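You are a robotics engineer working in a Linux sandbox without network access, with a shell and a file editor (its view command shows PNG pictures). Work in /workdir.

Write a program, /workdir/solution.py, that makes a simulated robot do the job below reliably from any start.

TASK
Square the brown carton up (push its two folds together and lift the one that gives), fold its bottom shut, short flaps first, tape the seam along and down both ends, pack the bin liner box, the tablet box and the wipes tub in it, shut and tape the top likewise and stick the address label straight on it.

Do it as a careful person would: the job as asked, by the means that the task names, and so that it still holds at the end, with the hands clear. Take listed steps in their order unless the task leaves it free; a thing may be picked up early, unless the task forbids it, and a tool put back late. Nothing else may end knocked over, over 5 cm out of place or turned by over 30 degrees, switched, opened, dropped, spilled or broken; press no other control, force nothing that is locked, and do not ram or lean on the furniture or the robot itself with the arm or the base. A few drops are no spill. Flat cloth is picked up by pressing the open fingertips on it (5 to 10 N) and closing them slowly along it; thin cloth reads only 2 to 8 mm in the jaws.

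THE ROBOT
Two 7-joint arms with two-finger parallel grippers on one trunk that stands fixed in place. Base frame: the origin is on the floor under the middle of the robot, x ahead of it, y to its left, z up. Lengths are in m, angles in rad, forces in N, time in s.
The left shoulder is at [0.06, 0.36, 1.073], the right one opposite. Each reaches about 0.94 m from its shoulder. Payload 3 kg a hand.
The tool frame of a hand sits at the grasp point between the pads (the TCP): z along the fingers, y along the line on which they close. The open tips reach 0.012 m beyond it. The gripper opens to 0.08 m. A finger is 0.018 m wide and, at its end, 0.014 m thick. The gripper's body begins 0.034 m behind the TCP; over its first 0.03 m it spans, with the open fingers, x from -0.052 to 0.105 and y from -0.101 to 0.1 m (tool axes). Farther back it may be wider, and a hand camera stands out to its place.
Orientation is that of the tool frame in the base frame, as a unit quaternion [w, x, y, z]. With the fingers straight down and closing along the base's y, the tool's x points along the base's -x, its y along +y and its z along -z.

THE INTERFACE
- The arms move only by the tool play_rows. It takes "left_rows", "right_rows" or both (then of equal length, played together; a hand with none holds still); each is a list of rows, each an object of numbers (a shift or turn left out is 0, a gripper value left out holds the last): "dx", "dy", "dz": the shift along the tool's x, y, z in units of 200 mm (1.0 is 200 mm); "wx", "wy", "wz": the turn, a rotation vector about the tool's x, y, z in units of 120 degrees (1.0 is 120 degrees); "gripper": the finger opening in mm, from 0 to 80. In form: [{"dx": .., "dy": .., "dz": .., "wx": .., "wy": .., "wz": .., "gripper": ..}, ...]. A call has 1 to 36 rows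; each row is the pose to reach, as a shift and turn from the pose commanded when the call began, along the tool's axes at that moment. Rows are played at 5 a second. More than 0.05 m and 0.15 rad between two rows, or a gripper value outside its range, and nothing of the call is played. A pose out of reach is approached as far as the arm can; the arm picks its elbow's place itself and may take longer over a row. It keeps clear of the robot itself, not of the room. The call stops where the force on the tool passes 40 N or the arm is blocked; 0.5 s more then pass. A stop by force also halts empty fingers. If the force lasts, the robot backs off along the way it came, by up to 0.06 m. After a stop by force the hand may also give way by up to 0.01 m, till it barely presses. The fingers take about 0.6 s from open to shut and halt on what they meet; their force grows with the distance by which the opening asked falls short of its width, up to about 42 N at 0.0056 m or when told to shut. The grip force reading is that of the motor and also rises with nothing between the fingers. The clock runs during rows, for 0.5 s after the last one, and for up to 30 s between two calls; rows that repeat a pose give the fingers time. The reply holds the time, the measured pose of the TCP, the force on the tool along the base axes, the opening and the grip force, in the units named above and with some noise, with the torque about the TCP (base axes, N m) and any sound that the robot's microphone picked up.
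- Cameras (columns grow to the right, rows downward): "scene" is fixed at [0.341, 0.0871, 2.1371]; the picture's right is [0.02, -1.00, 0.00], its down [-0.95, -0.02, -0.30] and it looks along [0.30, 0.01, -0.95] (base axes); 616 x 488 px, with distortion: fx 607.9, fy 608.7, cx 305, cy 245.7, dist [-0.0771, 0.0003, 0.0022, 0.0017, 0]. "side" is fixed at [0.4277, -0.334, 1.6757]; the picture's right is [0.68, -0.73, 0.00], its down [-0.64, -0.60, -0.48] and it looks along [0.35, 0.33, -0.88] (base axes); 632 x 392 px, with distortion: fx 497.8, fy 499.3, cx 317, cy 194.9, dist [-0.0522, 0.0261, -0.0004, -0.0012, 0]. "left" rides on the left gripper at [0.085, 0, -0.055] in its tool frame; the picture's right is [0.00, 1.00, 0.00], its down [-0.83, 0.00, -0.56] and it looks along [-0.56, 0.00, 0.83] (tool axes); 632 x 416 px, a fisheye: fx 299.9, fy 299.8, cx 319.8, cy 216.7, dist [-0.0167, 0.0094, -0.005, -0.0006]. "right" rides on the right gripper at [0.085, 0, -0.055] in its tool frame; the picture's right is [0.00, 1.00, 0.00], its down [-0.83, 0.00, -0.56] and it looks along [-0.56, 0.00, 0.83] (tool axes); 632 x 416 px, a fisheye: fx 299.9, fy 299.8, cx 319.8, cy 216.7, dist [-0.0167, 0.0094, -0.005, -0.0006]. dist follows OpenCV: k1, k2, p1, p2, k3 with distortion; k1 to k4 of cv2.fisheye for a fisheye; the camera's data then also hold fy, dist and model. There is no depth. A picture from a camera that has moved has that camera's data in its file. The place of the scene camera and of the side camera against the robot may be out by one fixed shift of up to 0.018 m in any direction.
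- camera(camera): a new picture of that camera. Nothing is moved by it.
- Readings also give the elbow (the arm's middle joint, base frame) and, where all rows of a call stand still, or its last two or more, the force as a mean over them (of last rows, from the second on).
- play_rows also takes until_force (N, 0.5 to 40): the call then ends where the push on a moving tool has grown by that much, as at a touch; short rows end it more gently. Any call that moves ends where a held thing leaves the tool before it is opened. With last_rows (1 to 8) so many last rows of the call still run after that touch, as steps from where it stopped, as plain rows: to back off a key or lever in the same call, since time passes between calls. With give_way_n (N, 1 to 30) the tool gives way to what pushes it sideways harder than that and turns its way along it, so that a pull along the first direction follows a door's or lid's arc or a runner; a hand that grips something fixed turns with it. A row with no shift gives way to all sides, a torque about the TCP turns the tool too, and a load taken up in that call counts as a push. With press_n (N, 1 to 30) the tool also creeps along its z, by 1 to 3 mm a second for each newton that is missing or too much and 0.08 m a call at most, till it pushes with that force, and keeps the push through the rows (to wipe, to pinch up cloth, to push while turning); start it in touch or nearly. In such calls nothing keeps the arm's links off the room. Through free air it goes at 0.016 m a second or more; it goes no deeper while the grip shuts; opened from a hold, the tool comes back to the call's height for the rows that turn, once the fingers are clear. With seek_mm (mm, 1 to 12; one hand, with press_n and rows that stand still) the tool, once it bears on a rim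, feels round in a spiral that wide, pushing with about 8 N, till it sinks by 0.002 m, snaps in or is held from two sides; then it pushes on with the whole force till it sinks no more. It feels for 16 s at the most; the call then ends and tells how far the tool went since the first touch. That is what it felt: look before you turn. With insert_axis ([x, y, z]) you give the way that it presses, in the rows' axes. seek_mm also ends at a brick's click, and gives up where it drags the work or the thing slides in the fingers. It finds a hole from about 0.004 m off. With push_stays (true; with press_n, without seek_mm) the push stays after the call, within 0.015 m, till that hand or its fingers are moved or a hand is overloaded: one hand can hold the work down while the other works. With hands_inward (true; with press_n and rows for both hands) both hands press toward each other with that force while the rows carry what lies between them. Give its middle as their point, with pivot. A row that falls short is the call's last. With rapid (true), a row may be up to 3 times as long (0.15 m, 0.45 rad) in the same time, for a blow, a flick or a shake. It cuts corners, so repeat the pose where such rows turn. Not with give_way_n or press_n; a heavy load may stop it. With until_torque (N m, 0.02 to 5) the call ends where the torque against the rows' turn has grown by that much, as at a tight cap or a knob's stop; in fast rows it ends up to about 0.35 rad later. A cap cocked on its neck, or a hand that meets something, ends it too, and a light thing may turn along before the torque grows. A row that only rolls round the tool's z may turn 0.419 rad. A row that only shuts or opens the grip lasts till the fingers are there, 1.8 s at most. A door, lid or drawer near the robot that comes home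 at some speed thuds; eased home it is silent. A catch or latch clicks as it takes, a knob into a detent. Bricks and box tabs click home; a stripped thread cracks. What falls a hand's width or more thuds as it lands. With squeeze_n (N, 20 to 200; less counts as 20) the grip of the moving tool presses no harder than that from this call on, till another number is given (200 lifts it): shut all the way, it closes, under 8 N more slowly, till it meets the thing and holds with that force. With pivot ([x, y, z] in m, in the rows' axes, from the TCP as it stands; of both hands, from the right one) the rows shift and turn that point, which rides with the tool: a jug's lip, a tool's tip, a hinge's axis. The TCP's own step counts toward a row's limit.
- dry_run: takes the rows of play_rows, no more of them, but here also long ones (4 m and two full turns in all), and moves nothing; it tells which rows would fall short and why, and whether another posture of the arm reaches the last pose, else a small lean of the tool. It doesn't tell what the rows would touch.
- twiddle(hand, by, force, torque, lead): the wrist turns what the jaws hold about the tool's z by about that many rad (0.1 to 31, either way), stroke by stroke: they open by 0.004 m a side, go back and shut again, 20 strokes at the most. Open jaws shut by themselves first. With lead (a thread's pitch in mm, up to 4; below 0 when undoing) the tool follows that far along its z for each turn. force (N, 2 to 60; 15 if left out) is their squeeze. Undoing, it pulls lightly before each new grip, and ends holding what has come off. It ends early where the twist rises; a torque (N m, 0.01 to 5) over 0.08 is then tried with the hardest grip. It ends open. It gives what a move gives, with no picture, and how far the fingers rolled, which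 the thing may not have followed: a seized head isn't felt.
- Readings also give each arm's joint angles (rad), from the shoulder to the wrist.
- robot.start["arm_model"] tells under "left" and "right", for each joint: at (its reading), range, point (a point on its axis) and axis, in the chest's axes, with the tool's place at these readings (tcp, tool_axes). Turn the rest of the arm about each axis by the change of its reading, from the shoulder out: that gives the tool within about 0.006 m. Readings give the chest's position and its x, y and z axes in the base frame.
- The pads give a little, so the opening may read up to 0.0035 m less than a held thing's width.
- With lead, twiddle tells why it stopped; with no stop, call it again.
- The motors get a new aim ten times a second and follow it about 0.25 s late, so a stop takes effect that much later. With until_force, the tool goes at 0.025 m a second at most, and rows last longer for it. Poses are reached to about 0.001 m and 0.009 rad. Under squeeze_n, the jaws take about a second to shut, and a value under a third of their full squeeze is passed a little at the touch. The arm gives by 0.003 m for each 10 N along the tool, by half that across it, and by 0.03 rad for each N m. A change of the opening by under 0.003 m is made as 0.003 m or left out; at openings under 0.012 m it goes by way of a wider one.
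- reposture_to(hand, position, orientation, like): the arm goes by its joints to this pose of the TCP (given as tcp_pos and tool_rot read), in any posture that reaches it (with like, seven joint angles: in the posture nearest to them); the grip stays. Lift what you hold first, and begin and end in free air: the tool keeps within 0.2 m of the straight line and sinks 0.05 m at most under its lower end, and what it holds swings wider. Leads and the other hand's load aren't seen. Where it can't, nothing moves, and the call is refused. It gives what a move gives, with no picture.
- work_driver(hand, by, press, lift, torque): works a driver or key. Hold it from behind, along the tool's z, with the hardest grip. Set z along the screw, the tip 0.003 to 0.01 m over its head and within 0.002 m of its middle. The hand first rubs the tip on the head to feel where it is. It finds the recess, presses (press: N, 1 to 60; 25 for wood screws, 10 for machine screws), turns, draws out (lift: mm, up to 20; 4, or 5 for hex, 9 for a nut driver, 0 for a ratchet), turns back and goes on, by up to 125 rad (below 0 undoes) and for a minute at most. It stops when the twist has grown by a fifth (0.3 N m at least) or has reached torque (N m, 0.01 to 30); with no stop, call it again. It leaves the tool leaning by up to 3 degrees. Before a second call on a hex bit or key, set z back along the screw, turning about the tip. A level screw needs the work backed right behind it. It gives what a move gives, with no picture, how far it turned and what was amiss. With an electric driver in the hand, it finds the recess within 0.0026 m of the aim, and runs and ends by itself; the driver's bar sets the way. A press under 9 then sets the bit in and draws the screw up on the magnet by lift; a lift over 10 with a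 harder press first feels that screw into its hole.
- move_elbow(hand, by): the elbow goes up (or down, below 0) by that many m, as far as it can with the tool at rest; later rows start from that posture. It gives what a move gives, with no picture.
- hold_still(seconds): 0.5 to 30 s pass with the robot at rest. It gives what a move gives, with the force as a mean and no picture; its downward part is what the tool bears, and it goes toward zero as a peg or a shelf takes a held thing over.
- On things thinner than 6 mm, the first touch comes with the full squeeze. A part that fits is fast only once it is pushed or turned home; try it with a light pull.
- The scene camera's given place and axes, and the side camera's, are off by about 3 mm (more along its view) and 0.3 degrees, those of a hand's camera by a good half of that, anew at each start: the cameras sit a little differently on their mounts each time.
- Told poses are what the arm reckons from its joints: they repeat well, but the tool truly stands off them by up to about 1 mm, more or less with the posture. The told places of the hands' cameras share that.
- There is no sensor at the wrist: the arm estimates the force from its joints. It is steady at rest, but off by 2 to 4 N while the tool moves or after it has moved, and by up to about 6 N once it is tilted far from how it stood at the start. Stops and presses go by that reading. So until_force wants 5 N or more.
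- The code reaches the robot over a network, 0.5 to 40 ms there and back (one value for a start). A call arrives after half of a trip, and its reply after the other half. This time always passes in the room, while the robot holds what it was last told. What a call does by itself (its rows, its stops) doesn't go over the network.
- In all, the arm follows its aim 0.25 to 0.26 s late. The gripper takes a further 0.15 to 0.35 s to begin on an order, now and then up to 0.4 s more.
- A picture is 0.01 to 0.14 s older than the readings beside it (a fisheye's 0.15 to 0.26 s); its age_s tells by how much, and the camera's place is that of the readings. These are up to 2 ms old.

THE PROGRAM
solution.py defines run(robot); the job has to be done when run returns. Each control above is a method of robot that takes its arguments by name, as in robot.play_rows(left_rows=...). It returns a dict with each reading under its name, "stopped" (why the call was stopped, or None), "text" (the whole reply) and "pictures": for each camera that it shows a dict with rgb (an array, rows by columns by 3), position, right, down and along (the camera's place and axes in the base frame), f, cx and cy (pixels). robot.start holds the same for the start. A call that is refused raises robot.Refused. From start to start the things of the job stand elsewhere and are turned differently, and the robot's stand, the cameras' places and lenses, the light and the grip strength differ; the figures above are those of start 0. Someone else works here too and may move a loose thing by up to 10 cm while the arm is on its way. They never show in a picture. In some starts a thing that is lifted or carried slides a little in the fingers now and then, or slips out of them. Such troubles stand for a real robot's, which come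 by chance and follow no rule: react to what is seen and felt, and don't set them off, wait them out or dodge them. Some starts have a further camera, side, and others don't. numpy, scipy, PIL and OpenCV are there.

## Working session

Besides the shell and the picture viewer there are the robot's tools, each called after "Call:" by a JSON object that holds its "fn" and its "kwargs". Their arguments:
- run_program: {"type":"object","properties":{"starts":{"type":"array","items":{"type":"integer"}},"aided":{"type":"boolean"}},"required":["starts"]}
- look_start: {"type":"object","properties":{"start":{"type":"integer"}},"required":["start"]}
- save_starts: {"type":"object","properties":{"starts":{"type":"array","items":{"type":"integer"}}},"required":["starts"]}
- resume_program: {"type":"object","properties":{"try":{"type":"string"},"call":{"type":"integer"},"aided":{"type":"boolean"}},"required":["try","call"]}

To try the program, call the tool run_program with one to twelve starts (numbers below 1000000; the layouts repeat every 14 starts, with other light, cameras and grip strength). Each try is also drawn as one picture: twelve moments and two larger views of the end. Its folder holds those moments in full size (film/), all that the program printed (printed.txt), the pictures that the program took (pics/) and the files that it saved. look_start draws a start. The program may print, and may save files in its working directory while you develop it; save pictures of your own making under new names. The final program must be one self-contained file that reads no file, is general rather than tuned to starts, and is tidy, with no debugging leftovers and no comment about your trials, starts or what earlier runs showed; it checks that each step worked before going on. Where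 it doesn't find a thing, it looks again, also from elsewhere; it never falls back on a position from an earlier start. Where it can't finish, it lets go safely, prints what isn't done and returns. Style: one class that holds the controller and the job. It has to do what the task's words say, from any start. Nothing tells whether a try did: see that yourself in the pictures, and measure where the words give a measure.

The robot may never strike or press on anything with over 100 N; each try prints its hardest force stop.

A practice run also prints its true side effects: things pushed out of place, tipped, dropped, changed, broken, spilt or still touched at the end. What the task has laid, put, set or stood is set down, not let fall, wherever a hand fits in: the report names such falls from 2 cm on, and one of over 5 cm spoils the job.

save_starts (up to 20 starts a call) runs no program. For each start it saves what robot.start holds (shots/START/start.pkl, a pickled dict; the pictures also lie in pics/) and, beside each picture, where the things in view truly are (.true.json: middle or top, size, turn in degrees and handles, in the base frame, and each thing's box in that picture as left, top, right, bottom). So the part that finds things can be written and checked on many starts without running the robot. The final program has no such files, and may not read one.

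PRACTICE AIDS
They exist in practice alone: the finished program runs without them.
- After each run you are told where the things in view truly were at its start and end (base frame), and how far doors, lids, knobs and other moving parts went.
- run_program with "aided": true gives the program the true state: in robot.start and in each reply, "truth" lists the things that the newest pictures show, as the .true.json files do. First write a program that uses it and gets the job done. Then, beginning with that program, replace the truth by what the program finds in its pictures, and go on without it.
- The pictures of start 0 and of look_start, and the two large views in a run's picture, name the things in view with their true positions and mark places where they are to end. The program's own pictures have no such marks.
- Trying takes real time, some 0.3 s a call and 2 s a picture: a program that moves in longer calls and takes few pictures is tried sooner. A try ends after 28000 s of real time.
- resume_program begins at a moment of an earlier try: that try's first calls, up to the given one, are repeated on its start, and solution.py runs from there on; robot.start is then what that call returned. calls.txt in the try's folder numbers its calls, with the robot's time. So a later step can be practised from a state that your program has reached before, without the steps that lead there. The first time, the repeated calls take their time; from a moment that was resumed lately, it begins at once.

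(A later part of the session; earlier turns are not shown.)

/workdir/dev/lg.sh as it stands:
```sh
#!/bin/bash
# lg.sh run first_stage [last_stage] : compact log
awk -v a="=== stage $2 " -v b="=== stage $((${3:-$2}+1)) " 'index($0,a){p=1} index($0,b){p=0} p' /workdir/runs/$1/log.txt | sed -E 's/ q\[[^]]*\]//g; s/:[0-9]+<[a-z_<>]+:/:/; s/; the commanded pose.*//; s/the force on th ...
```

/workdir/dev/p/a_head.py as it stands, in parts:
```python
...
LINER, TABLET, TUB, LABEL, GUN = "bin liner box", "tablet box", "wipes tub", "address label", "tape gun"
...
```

```bash
cd /workdir; cat > dev/gl.sh <<'E'
#!/bin/bash
# gl.sh run : gun recovery log
grep -E "CASE|RESULT|GUN|recover_gun|TROUBLE|stopped|reach|TAPED" /workdir/runs/$1/log.txt | grep -v " pic \|find_gun\|as much as was asked" | sed -E "s/ T\[[^]]*\]//; s/'name': 'red tape gun', //; s/'size': \[[^]]*\], //; s/; the commanded.*//; s/t[0-9]+ //; s/<[a-z_<>]+:[0-9]+//" | cut -c1-150
E
chmod +x dev/gl.sh; dev/lg.sh 062_start42 8 | grep -E "FIT|TRUE|heard" | cut -c1-110 | head -14; dev/gl.sh 062_start42 | grep -v "jaws\|nudge" | head -70
```

```text
   FIT ('[662.2 -57.3]', '[1.3 -1.0 52.7 52.1 90.0 90.0]') sc 0.96
   TRUE front [0.664, -0.134, 0.876] yaw 1.0 tilt 90 inside [0.663, -0.057, 0.921] bB=52.4 fB=51.4 lB=87.5 rB=
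   FIT ('[664.8 -55.2]', '[1.5 -1.6 90.0 90.0 90.0 90.0]') sc 0.90
   TRUE front [0.665, -0.134, 0.876] yaw 1.0 tilt 90 inside [0.664, -0.057, 0.921] bB=90.3 fB=90.3 lB=90.0 rB=
     >> heard: rip, rip, rip
     >> heard: rip
     >> heard: rip, rip, rip
     >> heard: rip, rip, rip
     >> heard: snap
   FIT ('[667.9 -55.5]', '[3.7 -1.4 89.1 76.4 90.0 90.0]') sc 0.88
   TRUE front [0.672, -0.133, 0.876] yaw 3.0 tilt 90 inside [0.668, -0.056, 0.921] bB=90.3 fB=90.3 lB=89.9 rB=
   FIT ('[669.6 -54.6]', '[4.1 -2.1 90.0 90.0 90.0 90.0]') sc 0.90
   TRUE front [0.672, -0.134, 0.876] yaw 3.0 tilt 90 inside [0.668, -0.057, 0.921] bB=90.3 fB=90.3 lB=90.0 rB=
     >> heard: rip, rip, rip
   TAPED True [0.47 0.88 0.87 0.45]
   TAPED True [0.45 0.73 0.72 0.43]
   TAPED False [0.52 0.66 0.59 0.15]
!!! TROUBLE the carton isn't found as it should be
!!! TROUBLE the carton isn't found as it should be
!!! TROUBLE the carton isn't found as it should be
!!! TROUBLE the carton isn't found as it should be
!!! TROUBLE the carton isn't found as it should be
!!! TROUBLE the carton isn't found as it should be
=== stage 20 CASE staging
   GUN sc 0.63 {'centre': [0.7, -0.38, 0.799], 'yaw': -177.0, 'tilt': 90, 'foot_top_z': [0.686, 0.913], 'handles': [[0.794, -0.375, 0.782]]}
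   GUN at [790 -374 781] u [-0.93 -0.05 0.37] v [-0.37 0.03 -0.93] w [0.04 -1.00 -0.05]
285 travel:548  |r [681 -383 890] F[0.2 -0.3 0.0] w79.8 g0 q[-0.2 0.6 0.2 1.7 -0.1 1.1 -0.0]
286 recover_gun:1124  |r [670 -380 833] F[1.5 -1.0 1.2] w79.8 g0 q[-0.2 0.6 0.2 1.8 -0.1 0.9 -0.0]
288 recover_gun:1128  |r [670 -381 862] F[-0.1 -1.7 -4.3] w54.6 g29 q[-0.2 0.6 0.2 1.8 -0.1 1.0 -0.0]
289 travel:548  |r [740 -419 889] F[-0.4 -3.4 -4.3] w54.6 g29 q[0.2 0.7 -0.1 1.6 -0.8 1.1 0.6]
290 recover_gun:1131  |r [741 -420 822] F[-1.1 -3.0 -3.5] w54.6 g29 q[0.2 0.8 -0.1 1.6 -0.8 1.0 0.6]
292 recover_gun:1133  |r [740 -356 886] F[0.7 -1.4 -0.4] w79.5 g0 q[0.3 0.7 -0.1 1.5 -0.8 1.2 0.6]
   GUN sc 0.71 {'centre': [0.77, -0.396, 0.779], 'yaw': -167.0, 'tilt': 0, 'foot_top_z': [0.75, 0.808], 'handles': [[0.857, -0.358, 0.779]]}
   GUN at [853 -358 778] u [-0.97 -0.24 -0.03] v [0.24 -0.97 -0.03] w [-0.02 -0.04 1.00]
301 travel:548  |r [799 -375 837] F[-0.1 -1.6 -0.1] w44.6 g0 q[-0.2 0.9 0.2 1.4 -0.2 0.9 -3.3]
302 recover_gun:1124  |r [800 -371 777] F[0.6 -2.3 0.3] w44.6 g0 q[-0.2 1.0 0.2 1.3 -0.2 0.8 -3.3]
304 recover_gun:1128  |r [800 -371 806] F[-0.3 -2.6 -6.2] w21.9 g28 q[-0.2 0.9 0.2 1.3 -0.2 0.9 -3.3]
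305 travel:548  |r [723 -402 839] F[0.4 -2.9 -3.2] w21.9 g29 q[0.3 0.7 -0.4 1.7 0.4 0.8 -0.5]
306 recover_gun:1131  |r [723 -403 776] F[-0.7 -0.8 -2.2] w21.9 g29 q[0.3 0.8 -0.4 1.7 0.4 0.7 -0.5]
308 recover_gun:1133  |r [722 -402 866] F[1.1 -1.8 0.7] w45.0 g0 q[0.3 0.6 -0.4 1.8 0.3 0.8 -0.4]
RESULT staging None
=== stage 20 CASE high staging
   GUN sc 0.68 {'centre': [0.728, -0.255, 0.799], 'yaw': -176.0, 'tilt': 90, 'foot_top_z': [0.686, 0.913], 'handles': [[0.821, -0.249, 0.782]]}
   GUN at [819 -248 780] u [-0.93 -0.05 0.36] v [-0.36 0.06 -0.93] w [0.03 -1.00 -0.07]
330 travel:548  |r [710 -259 888] F[0.7 -1.1 1.6] w79.8 g0 q[0.4 0.7 -0.3 1.6 0.3 1.1 -0.1]
331 recover_gun:1124  |r [698 -255 830] F[1.8 -0.2 2.0] w79.8 g0 q[0.4 0.7 -0.2 1.6 0.3 1.0 -0.1]
333 recover_gun:1128  |r [698 -255 859] F[0.2 -1.7 -1.5] w54.7 g28 q[0.4 0.7 -0.3 1.6 0.3 1.0 -0.1]
334 travel:548  |r [740 -420 890] F[0.0 -2.2 -4.0] w54.7 g29 q[0.6 0.8 -0.7 1.6 -0.4 0.9 0.3]
335 recover_gun:1131  |r [741 -421 820] F[1.5 -3.2 -1.3] w54.7 g29 q[0.6 1.0 -0.6 1.6 -0.4 0.9 0.4]
337 recover_gun:1133  |r [740 -356 884] F[-0.1 -3.6 -0.1] w79.8 g0 q[0.7 0.8 -0.6 1.6 -0.4 1.0 0.4]
   GUN sc 0.67 {'centre': [0.767, -0.418, 0.779], 'yaw': -177.0, 'tilt': 0, 'foot_top_z': [0.75, 0.808], 'handles': [[0.859, -0.396, 0.779]]}
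   GUN at [856 -395 777] u [-1.00 -0.06 -0.02] v [0.06 -1.00 -0.03] w [-0.02 -0.04 1.00]
346 travel:548  |r [800 -400 834] F[-0.8 -2.5 -0.5] w44.8 g0 q[0.1 0.9 -0.3 1.3 0.3 0.9 -3.4]
347 recover_gun:1124  |r [801 -399 776] F[0.2 -1.9 0.7] w44.8 g0 q[0.1 1.0 -0.3 1.3 0.3 0.8 -3.4]
349 recover_gun:1128  |r [801 -399 806] F[-0.4 -2.1 -3.2] w21.9 g29 q[0.1 1.0 -0.3 1.3 0.3 0.9 -3.4]
350 travel:548  |r [716 -402 840] F[0.4 -1.7 -3.7] w21.9 g29 q[0.6 0.9 -0.8 1.7 0.8 0.9 -0.7]
351 recover_gun:1131  |r [716 -402 776] F[0.7 -2.3 -1.6] w21.9 g30 q[0.6 1.0 -0.7 1.7 0.9 0.8 -0.7]
353 recover_gun:1133  |r [716 -402 866] F[-0.6 -2.7 0.3] w45.0 g0 q[0.7 0.8 -0.9 1.7 0.8 0.9 -0.7]
RESULT high staging None
=== stage 20 CASE return
   GUN sc 0.42 {'centre': [0.649, -0.361, 0.777], 'yaw': 158.0, 'tilt': 176, 'foot_top_z': [0.737, 0.818], 'handles': [[0.729, -0.413, 0.771]]}
   GUN at [723 -409 771] u [-0.93 0.36 0.11] v [0.36 0.93 0.06] w [-0.08 0.09 -0.99]
375 travel:548  |r [703 -405 833] F[0.3 -2.6 -0.3] w45.0 g0 q[0.2 0.7 -0.3 1.7 0.4 0.9 -3.1]
376 recover_gun:1124  |r [700 -401 774] F[1.0 -1.2 1.5] w45.0 g0 q[0.2 0.8 -0.3 1.7 0.4 0.8 -3.1]
378 recover_gun:1128  |r [701 -401 804] F[-1.1 -1.8 -2.0] w21.9 g29 q[0.2 0.7 -0.3 1.7 0.4 0.8 -3.1]
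379 travel:548  |r [701 -420 948] F[2.6 -0.1 -6.8] w21.9 g29 q[-0.2 0.9 -0.3 1.4 1.4 2.0 -0.2]
380 travel:548  |r [700 -421 955] F[1.6 -1.3 -7.3] w21.9 g29 q[-0.3 0.9 -0.2 1.4 1.4 2.0 0.0]
381 recover_gun:1131  |r [700 -420 895] F[0.9 -1.3 -2.9] w21.9 g29 q[-0.3 1.0 -0.2 1.4 1.4 2.0 -0.0]
383 recover_gun:1133  |r [700 -509 895] F[1.7 0.0 -3.9] w45.0 g0 q[-0.4 1.2 -0.2 1.1 1.4 2.1 0.1]
   GUN sc 0.78 {'centre': [0.729, -0.41, 0.837], 'yaw': 2.0, 'tilt': 90, 'foot_top_z': [0.681, 0.993], 'handles': [[0.68, -0.412, 0.918]]}
   GUN at [680 -411 915] u [0.66 0.03 -0.75] v [-0.75 -0.01 -0.66] w [-0.03 1.00 0.02]
392 travel:548  |r [768 -396 1064] F[0.9 -1.9 1.4] w79.8 g0 q[-0.1 1.0 0.0 0.4 -0.0 2.0 -3.1]
     >> right hand out of reach, approached as far as the arm can: row 27 (row 27: the arm is stretched; short by 0.012 m and 0.122 rad)
RESULT return a pose is out of reach
     >> right hand out of reach, approached as far as the arm can: row 1 (row 1: the arm is stretched; short by 0.007 m and 0.0 rad)
     >> right hand out of reach, approached as far as the arm can: row 1 (row 1: the arm is stretched; short by 0.033 m and 0.0 rad)
   GUN sc 0.79 {'centre': [0.729, -0.41, 0.837], 'yaw': 2.0, 'tilt': 90, 'foot_top_z': [0.681, 0.993], 'handles': [[0.68, -0.412, 0.918]]}
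   GUN at [680 -411 915] u [0.66 0.03 -0.75] v [-0.75 -0.02 -0.66] w [-0.03 1.00 0.01]
405 travel:548  |r [767 -397 1062] F[1.3 -2.5 0.1] w79.8 g0 q[-0.1 1.0 0.0 0.4 -0.1 2.0 -3.1]
     >> right hand out of reach, approached as far as the arm can: row 27 (row 27: the arm is stretched; short by 0.012 m and 0.122 rad)
RESULT return a pose is out of reach
     >> right hand out of reach, approached as far as the arm can: row 1 (row 1: the arm is stretched; short by 0.007 m and 0.0 rad)
     >> right hand out of reach, approached as far as the arm can: row 1 (row 1: the arm is stretched; short by 0.031 m and 0.0 rad)
   GUN sc 0.79 {'centre': [0.729, -0.41, 0.837], 'yaw': 2.0, 'tilt': 90, 'foot_top_z': [0.681, 0.993], 'handles': [[0.68, -0.412, 0.918]]}
```

```bash
cd /workdir; ls; ls dev dev/p; wc -l dev/p/*.py
```

```text
dev
pics
runs
shots
solution.py
start0
dev:
a.py
col.py
ctl.py
data
ds.py
e1.py
ed.py
fake.py
gl.sh
hook.py
kin.py
last.sh
lg.sh
lib.py
m.py
m0.png
m1.png
m2.png
mk.py
mk.sh
mont.py
p
t.py
t_hold.py
t_ik.py
t_pk.py
t_r.py
t_r2.py
t_tab.py
t_tub.py
top.py
u.py
v.png
vt.py
x_drop.py
x_edge.py
x_edge2.py
x_snap.py
x_wall.py

dev/p:
a_head.py
b_ctl.py
c_goods.py
d_square.py
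e_flaps.py
f_tape.py
g_label.py
z_run.py
  451 dev/p/a_head.py
  208 dev/p/b_ctl.py
  132 dev/p/c_goods.py
  175 dev/p/d_square.py
   93 dev/p/e_flaps.py
  179 dev/p/f_tape.py
   61 dev/p/g_label.py
   59 dev/p/z_run.py
 1358 total
```

```bash
cd /workdir; cat dev/p/a_head.py
```

```text
"""Square, tape, pack, shut and label a carton with two arms and their hand cameras.

Lengths are in metres and angles in degrees. A pose is a pair (position, axes) in the base frame.
A place on the table is an array (x, y, yaw, ...).
"""
import itertools

import cv2
import numpy as np
from scipy.spatial.transform import Rotation

LEFT, RIGHT = "left", "right"
SIDE = {LEFT: 1, RIGHT: -1}
X, Y, UP = np.eye(3)
DOWN = np.diag([-1.0, 1.0, -1.0])
TABLE = 0.75
BENCH_X = 0.66

# The carton, measured between its creases.
LENGTH, WIDTH, WALL, FLAP, CARD = 0.22, 0.15, 0.101, 0.076, 0.0035
HALF_LENGTH, HALF_WIDTH, HALF_TUBE = LENGTH / 2 + CARD, WIDTH / 2 + CARD, WALL / 2 + FLAP

# Colours as (hue, tolerance of the hue, least saturation).
COLOURS = {"brown": (32, 12, 0.21), "amber": (32, 12, 0.57), "red": (0, 14, 0.4),
           "green": (135, 30, 0.33), "blue": (215, 22, 0.36), "yellow": (52, 9, 0.42)}
LINER, TABLET, TUB, LABEL, GUN = "bin liner box", "tablet box", "wipes tub", "address label", "tape gun"
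SIZES = {LINER: (0.105, 0.045, 0.045), TABLET: (0.075, 0.042, 0.05), TUB: (0.048, 0.048, 0.071),
         LABEL: (0.114, 0.076, 0.075)}
# How each is packed: left, near, lean of the hand, tilt of the thing, the edge it lands on, depth of the floor.
PACKING = {LINER: (-0.012, 0.061, 24, 32, 0.0225, 0.095), TABLET: (-0.028, -0.012, 28, -5, -0.021, 0.099),
           TUB: (0.039, 0.0, 0, 0, 0.024, 0.099)}
# The tape gun in its own axes (ahead, left, up, from the handle's middle), and how the hand takes it.
ROLLER, ROLL, GUN_HOLD = np.array([(0.235, -0.034, 0.001), (0.126, 0.025, 0.0), (0.058, 0.001, 0.0)])
TONES = {LINER: "green", TABLET: "blue", TUB: "tub", LABEL: "label", GUN: "red"}


def unit(v):
    return np.asarray(v, float) / np.linalg.norm(v)


def sin(degrees):
    return np.sin(np.radians(degrees))


def cos(degrees):
    return np.cos(np.radians(degrees))


def heading(yaw):
    return np.array([cos(yaw), sin(yaw), 0.0])


def wrap(degrees, period=360):
    return (degrees + period / 2) % period - period / 2


def spot(place, z=TABLE):
    return np.array([place[0], place[1], z])


def turn(axis, degrees):
    return Rotation.from_rotvec(np.asarray(axis) * np.radians(degrees)).as_matrix()


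def facing(z, x):
    """Axes with the given z and with x as near to the given one as it can be."""
    z = unit(z)
    x = unit(x - z * np.dot(x, z))
    return np.column_stack([x, np.cross(z, x), z])


def shifted(pose, by):
    return pose[0] + by, pose[1]


def split(hand, axes):
    """Axes as a lean from straight down and a twist within the range of that hand's wrist."""
    _, _, z, w = Rotation.from_matrix(axes @ DOWN).as_quat()
    twist = SIDE[hand] * (110 - (110 - SIDE[hand] * np.degrees(2 * np.arctan2(z, w))) % 360)
    lean = Rotation.from_matrix(axes @ DOWN @ turn(UP, -twist)).as_rotvec(degrees=True)
    return np.array([lean[0], lean[1], twist])


def join(angles):
    return Rotation.from_rotvec([angles[0], angles[1], 0], degrees=True).as_matrix() @ turn(UP, angles[2]) @ DOWN


def block(centre, *edges):
    """The corners of the solid that these three edges span."""
    return centre + np.array(list(itertools.product((-0.5, 0.5), repeat=3))) @ np.array(edges)


def drum(foot, radius, height):
    ring = foot + radius * np.array([heading(a) for a in range(0, 360, 12)])
    return np.vstack([ring, ring + UP * height])


def thing_shape(name, place):
    """The convex solids that show the colour of a thing."""
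    ahead, left = heading(place[2]), heading(place[2] + 90)
    if name == GUN:
        return [block(spot(place, 0.779) + ahead * 0.005, ahead * 0.13, left * 0.022, UP * 0.03),
                drum(spot(place, 0.808) + ahead * 0.126 + left * 0.025, 0.035, 0.001)]
    length, width, height = SIZES[name]
    if name == TUB:
        return [np.vstack([drum(spot(place), 0.022, 0), drum(spot(place, TABLE + height - 0.01), width / 2, 0.01)])]
    if name == LABEL:
        return [block(spot(place, TABLE + height), ahead * length, left * width, UP * 0.0004)]
    return [block(spot(place, TABLE + height / 2), ahead * length, left * width, UP * height)]


def gun_frame(place):
    """The origin and axes of the gun lying anyhow; place holds that origin and a rotation vector."""
    return place[:3], Rotation.from_rotvec(place[3:], degrees=True).as_matrix()


def gun_shape(place):
    """The gun's handle, roll and roller."""
    origin, axes = gun_frame(place)
    parts = [block(X * 0.005, X * 0.13, Y * 0.021, UP * 0.029), drum(ROLL - UP * 0.025, 0.053, 0.053),
             drum(ROLLER - UP * 0.025, 0.012, 0.048)]
    return [origin + part @ axes.T for part in parts]


def handle_shape(hold, pose):
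    """The gun's handle in a hand; hold is where the hand is along and above it, its pitch, and two sideways errors."""
    axes = pose[1] @ DOWN @ turn(Y, -hold[2]) @ turn(UP, hold[4])
    middle = pose[0] + axes @ (0.0105 - hold[0], hold[3], -hold[1])
    sizes = ((0.124, 0.022, 0.021), (0.124, 0.016, 0.029), (0.13, 0.016, 0.021))
    return [np.vstack([block(middle, *(axes * size).T) for size in sizes])]


def tube_shape(place):
    """The lying carton; place holds its middle, the way to the fold that gives and how far it is opened."""
    across, axis = heading(place[2]), heading(place[2] + 90)
    rise, face = across * cos(place[3]) + UP * sin(place[3]), across * sin(place[3]) - UP * cos(place[3])
    middle = spot(place, TABLE + CARD) + UP * WIDTH / 2 * sin(place[3])
    solids = []
    for side in (1, -1):
        for way, span, out, offset, reach in ((across, LENGTH, UP, rise * WIDTH, HALF_TUBE),
                                              (rise, WIDTH, face, across * LENGTH, HALF_TUBE - 0.004)):
            centre = middle + side * (offset + out * CARD) / 2
            solids += [block(centre, way * span, axis * WALL, out * CARD),
                       block(centre, way * (span - 0.006), axis * 2 * reach, out * CARD)]
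    return solids


def carton_shape(place, top):
    """The standing carton; place holds its middle, yaw and shear and how far four flaps are folded in."""
    ahead, left = heading(place[2]), heading(place[2] + 90 + place[3])
    solids = [block(spot(place, (TABLE + top) / 2), ahead * 2 * HALF_LENGTH, left * 2 * HALF_WIDTH, UP * (top - TABLE))]
    flaps = [(left, WIDTH, ahead * 0.214, 0), (-left, WIDTH, ahead * 0.214, 0),
             (ahead, LENGTH, left * 0.144, 0.004), (-ahead, LENGTH, left * 0.144, 0.004)]
    for (out, span, crease, sunk), angle in zip(flaps, place[4:]):
        leaf, face = UP * cos(angle) - out * sin(angle), UP * sin(angle) + out * cos(angle)
        hinge = spot(place, top - sunk) + out * (span + CARD) / 2
        solids.append(block(hinge + leaf * FLAP / 2, crease, leaf * FLAP, face * CARD))
    return solids


def rays(picture, pixels):
    """Directions in the base frame that these pixels of a fisheye picture look along."""
    offset = (np.asarray(pixels, float) - (picture["cx"], picture["cy"])) / (picture["f"], picture["fy"])
    radius = angle = np.hypot(*offset.T) + 1e-9
    for _ in range(5):
        angle = radius / np.polyval([*picture["dist"][::-1], 1], angle ** 2)
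    local = np.column_stack([offset * (np.sin(angle) / radius)[:, None], np.cos(angle)])
    return local @ picture["axes"]


def pixels_of(picture, points):
    local = (points - picture["position"]) @ picture["axes"].T
    radius = np.hypot(*local[:, :2].T) + 1e-9
    angle = np.arctan2(radius, local[:, 2])
    scale = angle * np.polyval([*picture["dist"][::-1], 1], angle ** 2) / radius
    return local[:, :2] * scale[:, None] * (picture["f"], picture["fy"]) + (picture["cx"], picture["cy"])


def ground(picture, pixels, z):
    """Where these pixels meet the level plane at height z."""
    direction = rays(picture, pixels)
    return picture["position"] + direction * ((z - picture["position"][2]) / np.minimum(direction[:, 2:], -1e-6))


def develop(picture):
    """Add white-balanced colours to a picture, and the part that the hand itself doesn't hide."""
    rgb = cv2.GaussianBlur(picture["rgb"].astype(np.float32), (0, 0), 0.7) + 1
    level = rgb.mean(2, keepdims=True)
    grey = (level[..., 0] > 0.7 * np.percentile(level, 60)) & (np.abs(rgb / level - 1).max(2) < 0.15)
    rows, columns = np.indices(grey.shape)
    below, aside = rows - picture["cy"], np.abs(columns - picture["cx"])
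    free = (np.hypot(below, aside) < 300) & (below < 170) & ((below < 62) | (aside < 88)) & (rows > 1)
    hsv = cv2.cvtColor(rgb / np.median(rgb[grey], 0), cv2.COLOR_RGB2HSV)
    axes = np.array([picture["right"], picture["down"], picture["along"]])
    return {**picture, "axes": axes, "hsv": hsv, "free": free}


def remounted(picture, mount):
    """The picture with its camera turned and shifted on its mount."""
    return {**picture, "position": picture["position"] + mount[3:] @ picture["axes"],
            "axes": Rotation.from_rotvec(mount[:3], degrees=True).as_matrix() @ picture["axes"]}


def filled(mask, least=30):
    """The convex hulls of the larger patches of a mask."""
    result = np.zeros(mask.shape, np.uint8)
    for contour in cv2.findContours(mask.astype(np.uint8), cv2.RETR_EXTERNAL, cv2.CHAIN_APPROX_SIMPLE)[0]:
        if cv2.contourArea(contour) > least:
            cv2.fillConvexPoly(result, cv2.convexHull(contour), 1)
    return result > 0


def paint(picture, colour):
    """The mask of a colour. The label is what is pale on the dark feeder, the tub what is yellow and the lid beside it."""
    hue, saturation, value = cv2.split(picture["hsv"])
    pale = (saturation < 0.15) & (value > 0.5)
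    if colour == "pale":
        return pale
    if colour == "label":
        rows, columns = np.nonzero(picture["free"] & (value < 0.45) & (saturation < 0.55))
        over = on_table(ground(picture, np.column_stack([columns, rows]), TABLE))
        dark = np.zeros(hue.shape, bool)
        dark[rows[over], columns[over]] = True
        return filled(dark, 1200) & pale & (value > 0.8)
    if colour == "tub":
        side = filled(paint(picture, "yellow"))
        distance = cv2.distanceTransform(np.uint8(~side), cv2.DIST_L2, 3)
        near, around = (pale & (distance < reach) for reach in (30, 90))
        if not near.any():
            return side
        tub = cv2.erode(np.uint8(side | (near & (value > 0.95 * np.percentile(value[near], 95)))), np.ones((3, 3)))
        rest = cv2.erode(np.uint8(~side & (~pale | (distance > 130) | (value < np.median(value[around])))), np.ones((7, 7)))
        return filled(cv2.watershed(cv2.GaussianBlur(picture["rgb"], (0, 0), 0.7), np.int32(2 * tub + rest)) == 2)
    middle, tolerance, least = COLOURS[colour]
    least += 0.28 * np.maximum(0.9 - value, 0) * (colour in ("brown", "amber"))
    return (np.abs(wrap(hue - middle)) < tolerance) & (saturation > least) & (value > 0.16)


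def sample(picture, points):
    """Hue, saturation and value where these points show."""
    pixels = np.float32(pixels_of(picture, np.array(points)))
    return cv2.remap(picture["hsv"], pixels[None], None, cv2.INTER_LINEAR)[0].T


def on_table(points):
    return (points[..., 0] > 0.52) & (points[..., 0] < 1.25) & (points[..., 1] > -0.75) & (points[..., 1] < 0.56)


def patches(picture, mask, z):
    """The middles of the largest patches of a mask that lie over the table, if they are at height z."""
    _, _, stats, middles = cv2.connectedComponentsWithStats((mask & picture["free"]).astype(np.uint8))
    order = [i for i in np.argsort(-stats[:, cv2.CC_STAT_AREA]) if i and stats[i, cv2.CC_STAT_AREA] > 60]
    points = ground(picture, middles[order].reshape(-1, 2), z)
    return points[on_table(points)][:2]


def miss(picture, directions, solids):
    """By how many pixels each direction misses the solids; below zero inside their outline."""
    least = np.ones(len(directions))
    for corners in solids:
        seen = corners - picture["position"]
        local = seen @ facing(seen.mean(0), picture["axes"][0])
        ring = seen[cv2.convexHull((local[:, :2] / local[:, 2:]).astype(np.float32), returnPoints=False)[:, 0]]
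        normals = np.cross(ring, np.roll(ring, 1, 0))
        normals /= np.linalg.norm(normals, axis=1, keepdims=True) + 1e-12
        least = np.minimum(least, (directions @ normals.T).max(1))
    return least * picture["f"]


def match(pictures, masks, shape, guesses, spread, reach=25):
    """Fit the outline of shape(place, picture) to the masks. Gives the best place and its score, up to 1."""
    views = []
    for picture, mask in zip(pictures, masks):
        contours = cv2.findContours(mask.astype(np.uint8), cv2.RETR_EXTERNAL, cv2.CHAIN_APPROX_NONE)[0]
        contours = [c for c in contours if len(c) > 24]
        solid = cv2.drawContours(np.zeros(mask.shape, np.uint8), contours, -1, 1, cv2.FILLED)
        edge = np.vstack([np.zeros((0, 2), int)] + [c[::2, 0] for c in contours])
        grid = np.argwhere(picture["free"][::3, ::3])[:, ::-1] * 3
        views.append((picture, rays(picture, edge[picture["free"][edge[:, 1], edge[:, 0]]]),
                      rays(picture, grid), solid[grid[:, 1], grid[:, 0]]))

    def errors(place, margin, near):
        return np.concatenate([miss(p, edge, shape(place, p)) for p, edge in near]) + 0.5 + 0.3 * margin

    def refine(guess):
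        near = [(p, edge[np.abs(miss(p, edge, shape(guess, p))) < 60]) for p, edge, _, _ in views]
        change, nudges = np.zeros(len(guess) + 1), np.eye(len(guess) + 1)
        for scale in np.geomspace(reach, 1.2, 16):
            error, *nudged = [errors(guess + c[:-1] * spread, c[-1], near) for c in (change, *(change + 0.01 * nudges))]
            slopes = (np.array(nudged) - error) / 0.01
            weighted = slopes * 0.1 / (1 + (error / scale) ** 2) ** 2
            change -= np.linalg.solve(weighted @ slopes.T + nudges, weighted @ error + change)
        return guess + change[:-1] * spread

    def score(place):
        gaps = np.concatenate([miss(p, grid, shape(place, p)) for p, _, grid, _ in views])
        shown = np.concatenate([view[3] for view in views])
        inner, outer = shown[(gaps < -1.5) & (gaps > -8)], shown[(gaps > 1.5) & (gaps < 8)]
        return inner.mean() - outer.mean() if min(len(inner), len(outer)) > 15 else 0.0

    places = [refine(guess) for guess in np.array(guesses, float)]
    return max([(None, 0.0)] + [(place, score(place)) for place in places], key=lambda result: result[1])


def match_gun(pictures):
    """Try the gun in every attitude wherever red shows in several pictures, and fit the likeliest."""
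    def votes(masks, points):
        count = 0
        for picture, mask in zip(pictures, masks):
            columns, rows = pixels_of(picture, points.reshape(-1, 3)).astype(int).T
            blurred = cv2.GaussianBlur(np.float32(mask & picture["free"]), (0, 0), 4)
            count += blurred[rows.clip(0, mask.shape[0] - 1), columns.clip(0, mask.shape[1] - 1)]
        return count.reshape(points.shape[:-1])

    reds, ambers = ([paint(picture, colour) for picture in pictures] for colour in ("red", "amber"))
    middles = np.array([point for z in np.arange(0.76, 1.02, 0.015) for p, red in zip(pictures, reds) for point in patches(p, red, z)])
    if not middles.size:
        return None, 0.0
    turns = Rotation.from_euler("xyz", list(itertools.product(range(0, 360, 30), range(-80, 81, 16), range(0, 360, 12))), degrees=True)
    handle, rim = (turns.as_matrix() @ part.T for part in (np.outer(np.linspace(-0.05, 0.05, 5), X),
                                                           np.vstack([drum(ROLL, 0.044, 0)[:30:6], ROLLER])))
    guesses = []
    for middle in middles[np.argsort(-votes(reds, middles))[:10]]:
        worth = votes(reds, middle + handle.swapaxes(1, 2)).mean(1) + votes(ambers, middle + rim.swapaxes(1, 2)).mean(1)
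        guesses += [(worth[i], *middle, *turns[i].as_rotvec(degrees=True)) for i in np.argsort(-worth)[:3]]
    return match(pictures, [red | amber for red, amber in zip(reds, ambers)], lambda place, _: gun_shape(place),
                 [guess[1:] for guess in sorted(guesses)[-8:]], np.array([0.02] * 3 + [15] * 3))


def lattice(*limits):
    return np.array(list(itertools.product(*(np.linspace(a, b, int((b - a) / 0.012) + 2) for a, b in limits))))


BODY = np.vstack([lattice((-0.021, 0.021), (-0.101, 0.101), (-0.05, -0.034)),
                  lattice((-0.03, 0.03), (-0.101, 0.101), (-0.105, -0.055)),
                  lattice((-0.052, -0.028), (-0.016, 0.016), (-0.078, -0.045)),
                  lattice((0.07, 0.105), (-0.012, 0.012), (-0.08, -0.048)),
                  *(drum(-UP * z, 0.046, -0.02) for z in (0.11, 0.15, 0.19))])
FINGER = np.vstack([lattice((-0.009, 0.009), (0, 0.014), (-0.01, 0.012)),
                    lattice((-0.009, 0.009), (0, 0.026), (-0.034, -0.016))])


def hand_points(pose, opening):
    finger = FINGER + Y * opening / 2
    return pose[0] + np.vstack([BODY, finger, finger * (1, -1, 1)]) @ pose[1].T


def footprints(name, place):
    """Upright boxes (middle, yaw, half length, half width, height) that hold a thing."""
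    if name == GUN:
        parts = [(0.005, 0, 0.066, 0.012, 0.045), (0.126, 0.025, 0.05, 0.05, 0.06), (0.2, -0.01, 0.05, 0.04, 0.06)]
    elif name == LABEL:
        parts = [(0.015, 0, 0.073, 0.06, 0.078)]
    else:
        parts = [(0, 0, SIZES[name][0] / 2, SIZES[name][1] / 2, SIZES[name][2])]
    return [(spot(place) + heading(place[2]) * u + heading(place[2] + 90) * v, place[2], *rest) for u, v, *rest in parts]


def room(points, boxes):
    """The least distance of the points from the boxes; below zero if one is inside."""
    least = 1.0
    for middle, yaw, half_length, half_width, height in boxes:
        local = (points - middle) @ turn(UP, yaw)
        beyond = np.column_stack([np.abs(local[:, :2]), local[:, 2]]) - (half_length, half_width, height)
        least = min(least, (np.linalg.norm(np.maximum(beyond, 0), axis=1) + np.minimum(beyond.max(1), 0)).min())
    return least


def stretch(hand, pose):
    """How far the wrist is from the shoulder: the arm is straight at 0.72. Gives 1 if the wrist can't turn so far."""
    wrist = pose[0] - 0.21 * pose[1][:, 2] - (0.06, 0.36 * SIDE[hand], 1.073)
    roll = SIDE[hand] * (split(hand, pose[1])[2] - np.degrees(np.arctan2(wrist[1], wrist[0])))
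    local = wrist @ pose[1]
    return np.hypot(np.hypot(*local[:2]) - 0.088, local[2]) if -210 < roll < 110 else 1.0


def leaning(out, degrees, camera=1):
    """Axes of a hand that leans towards out, with its camera on that side or, at -1, on the other."""
    return facing(-UP * cos(degrees) - out * sin(degrees), camera * (out * cos(degrees) - UP * sin(degrees)))


def held_at(point, axes, part):
    """The pose that brings a part of the hand, given in the tool's axes, to a point."""
    return point - axes @ part, axes


def touching(point, normal, axes):
    """The pose that sets the foremost corners of the shut fingertips on a point of a face."""
    corners = np.array([(x, y, 0.012) for x in (-0.009, 0.009) for y in (-0.014, 0.014)])
    depth = corners @ axes.T @ normal
    return held_at(point, axes, corners[depth < depth.min() + 1e-4].mean(0))


def backstop_pose(fold, across, lean, height=None):
    """The open fingertips stand against the fold of the lying carton that doesn't give."""
    height = 0.002 + 0.018 * sin(lean) if height is None else height
    return held_at(fold + UP * height, leaning(-across, lean, -1), (0.009, 0, 0.012))


def hook_pose(fold, across, angle, inset=0.0):
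    """One open finger hooks the fold that gives, with the carton opened by this angle."""
    ahead = np.cross(UP, across) * -np.sign(across[1])
    lean, radius = np.interp(angle, (6, 25), (18, 26)), WIDTH - inset
    along, back = ahead * sin(lean) - UP * cos(lean), -ahead * cos(lean) - UP * sin(lean)
    x, outward = back * cos(28) - across * sin(28), across * cos(28) + back * sin(28)
    reach = LENGTH + radius * cos(angle) + CARD * sin(angle) * (angle < 90)
    height = radius * sin(angle) + np.interp(angle, (15, 40), (0.01, 0.007)) - 0.08 * sin(28) * sin(lean)
    return fold + across * reach + UP * height - x * 0.009 - outward * 0.04 - along * 0.012, facing(along, x)


def clasp_poses(middle, axis, half_span, pitch, lean):
    """The fingertips of both hands face each other along the axis, pitched about it."""
    return {hand: held_at(middle + axis * side * half_span, turn(axis, pitch) @ leaning(axis * side, lean), (-0.009, 0, 0.012))
            for hand, side in SIDE.items()}


def grasp_pose(name, place, grip):
    """A grip is (twist against the thing, lean, sideways tilt, shift along the thing, depth below its top)."""
    twist, lean, tilt, shift, depth = grip
    along = heading(place[2] + twist)
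    return spot(place, TABLE + SIZES[name][2] - depth) + along * shift, turn(along, tilt) @ leaning(along, lean, -1)


def grip_width(name, grip):
    return SIZES[name][0 if grip[0] % 180 == 90 else 1]


def gun_grips(home):
    """Ways to take a fallen gun: the hand's pose in the gun's axes, the opening, a cost, and where to set it down.

    Lying flat it goes straight home; upside down it is stood on its edge; from its edge it is tipped flat.
    """
    level = turn(UP, home[2])
    for pitch, tilt, along in itertools.product((-15, 0, 15), range(-30, 31, 10), (0.055, 0.025)):
        axes, cost = turn(Y, pitch) @ DOWN, abs(pitch) / 20 + (tilt / 12) ** 2 + (along < 0.04)
        yield (X * along, turn(X, tilt) @ axes), 0.045, cost, (spot(home, 0.779) + level[:, 0] * along, level @ axes)
        if along < 0.04:
            yield (X * along, turn(X, tilt + 180) @ axes), 0.045, cost, (np.array([0.7, -0.42, 0.895]), facing(Y, UP - X * 0.9))
    for yaw, tilt, side in itertools.product(range(0, 360, 10), (-12, 0, 12), (1, -1)):
        axes = turn(UP, yaw) @ turn(X, tilt + 90 * side) @ DOWN
        yield (ROLL - axes[:, 2] * 0.028, axes), 0.08, (tilt / 8) ** 2, (np.array([0.74, -0.42, 0.83]), turn(X, 45 * side) @ DOWN)


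def label_pose(tips, ahead, pitch):
    return held_at(tips, facing(ahead * cos(pitch) - UP * sin(pitch), np.cross(UP, ahead)), (0, 0, 0.012))


def tries(trouble, count=3):
    """Count attempts; a loop over them that isn't left early ends in this trouble."""
    yield from range(count)
    raise RuntimeError(trouble)
```

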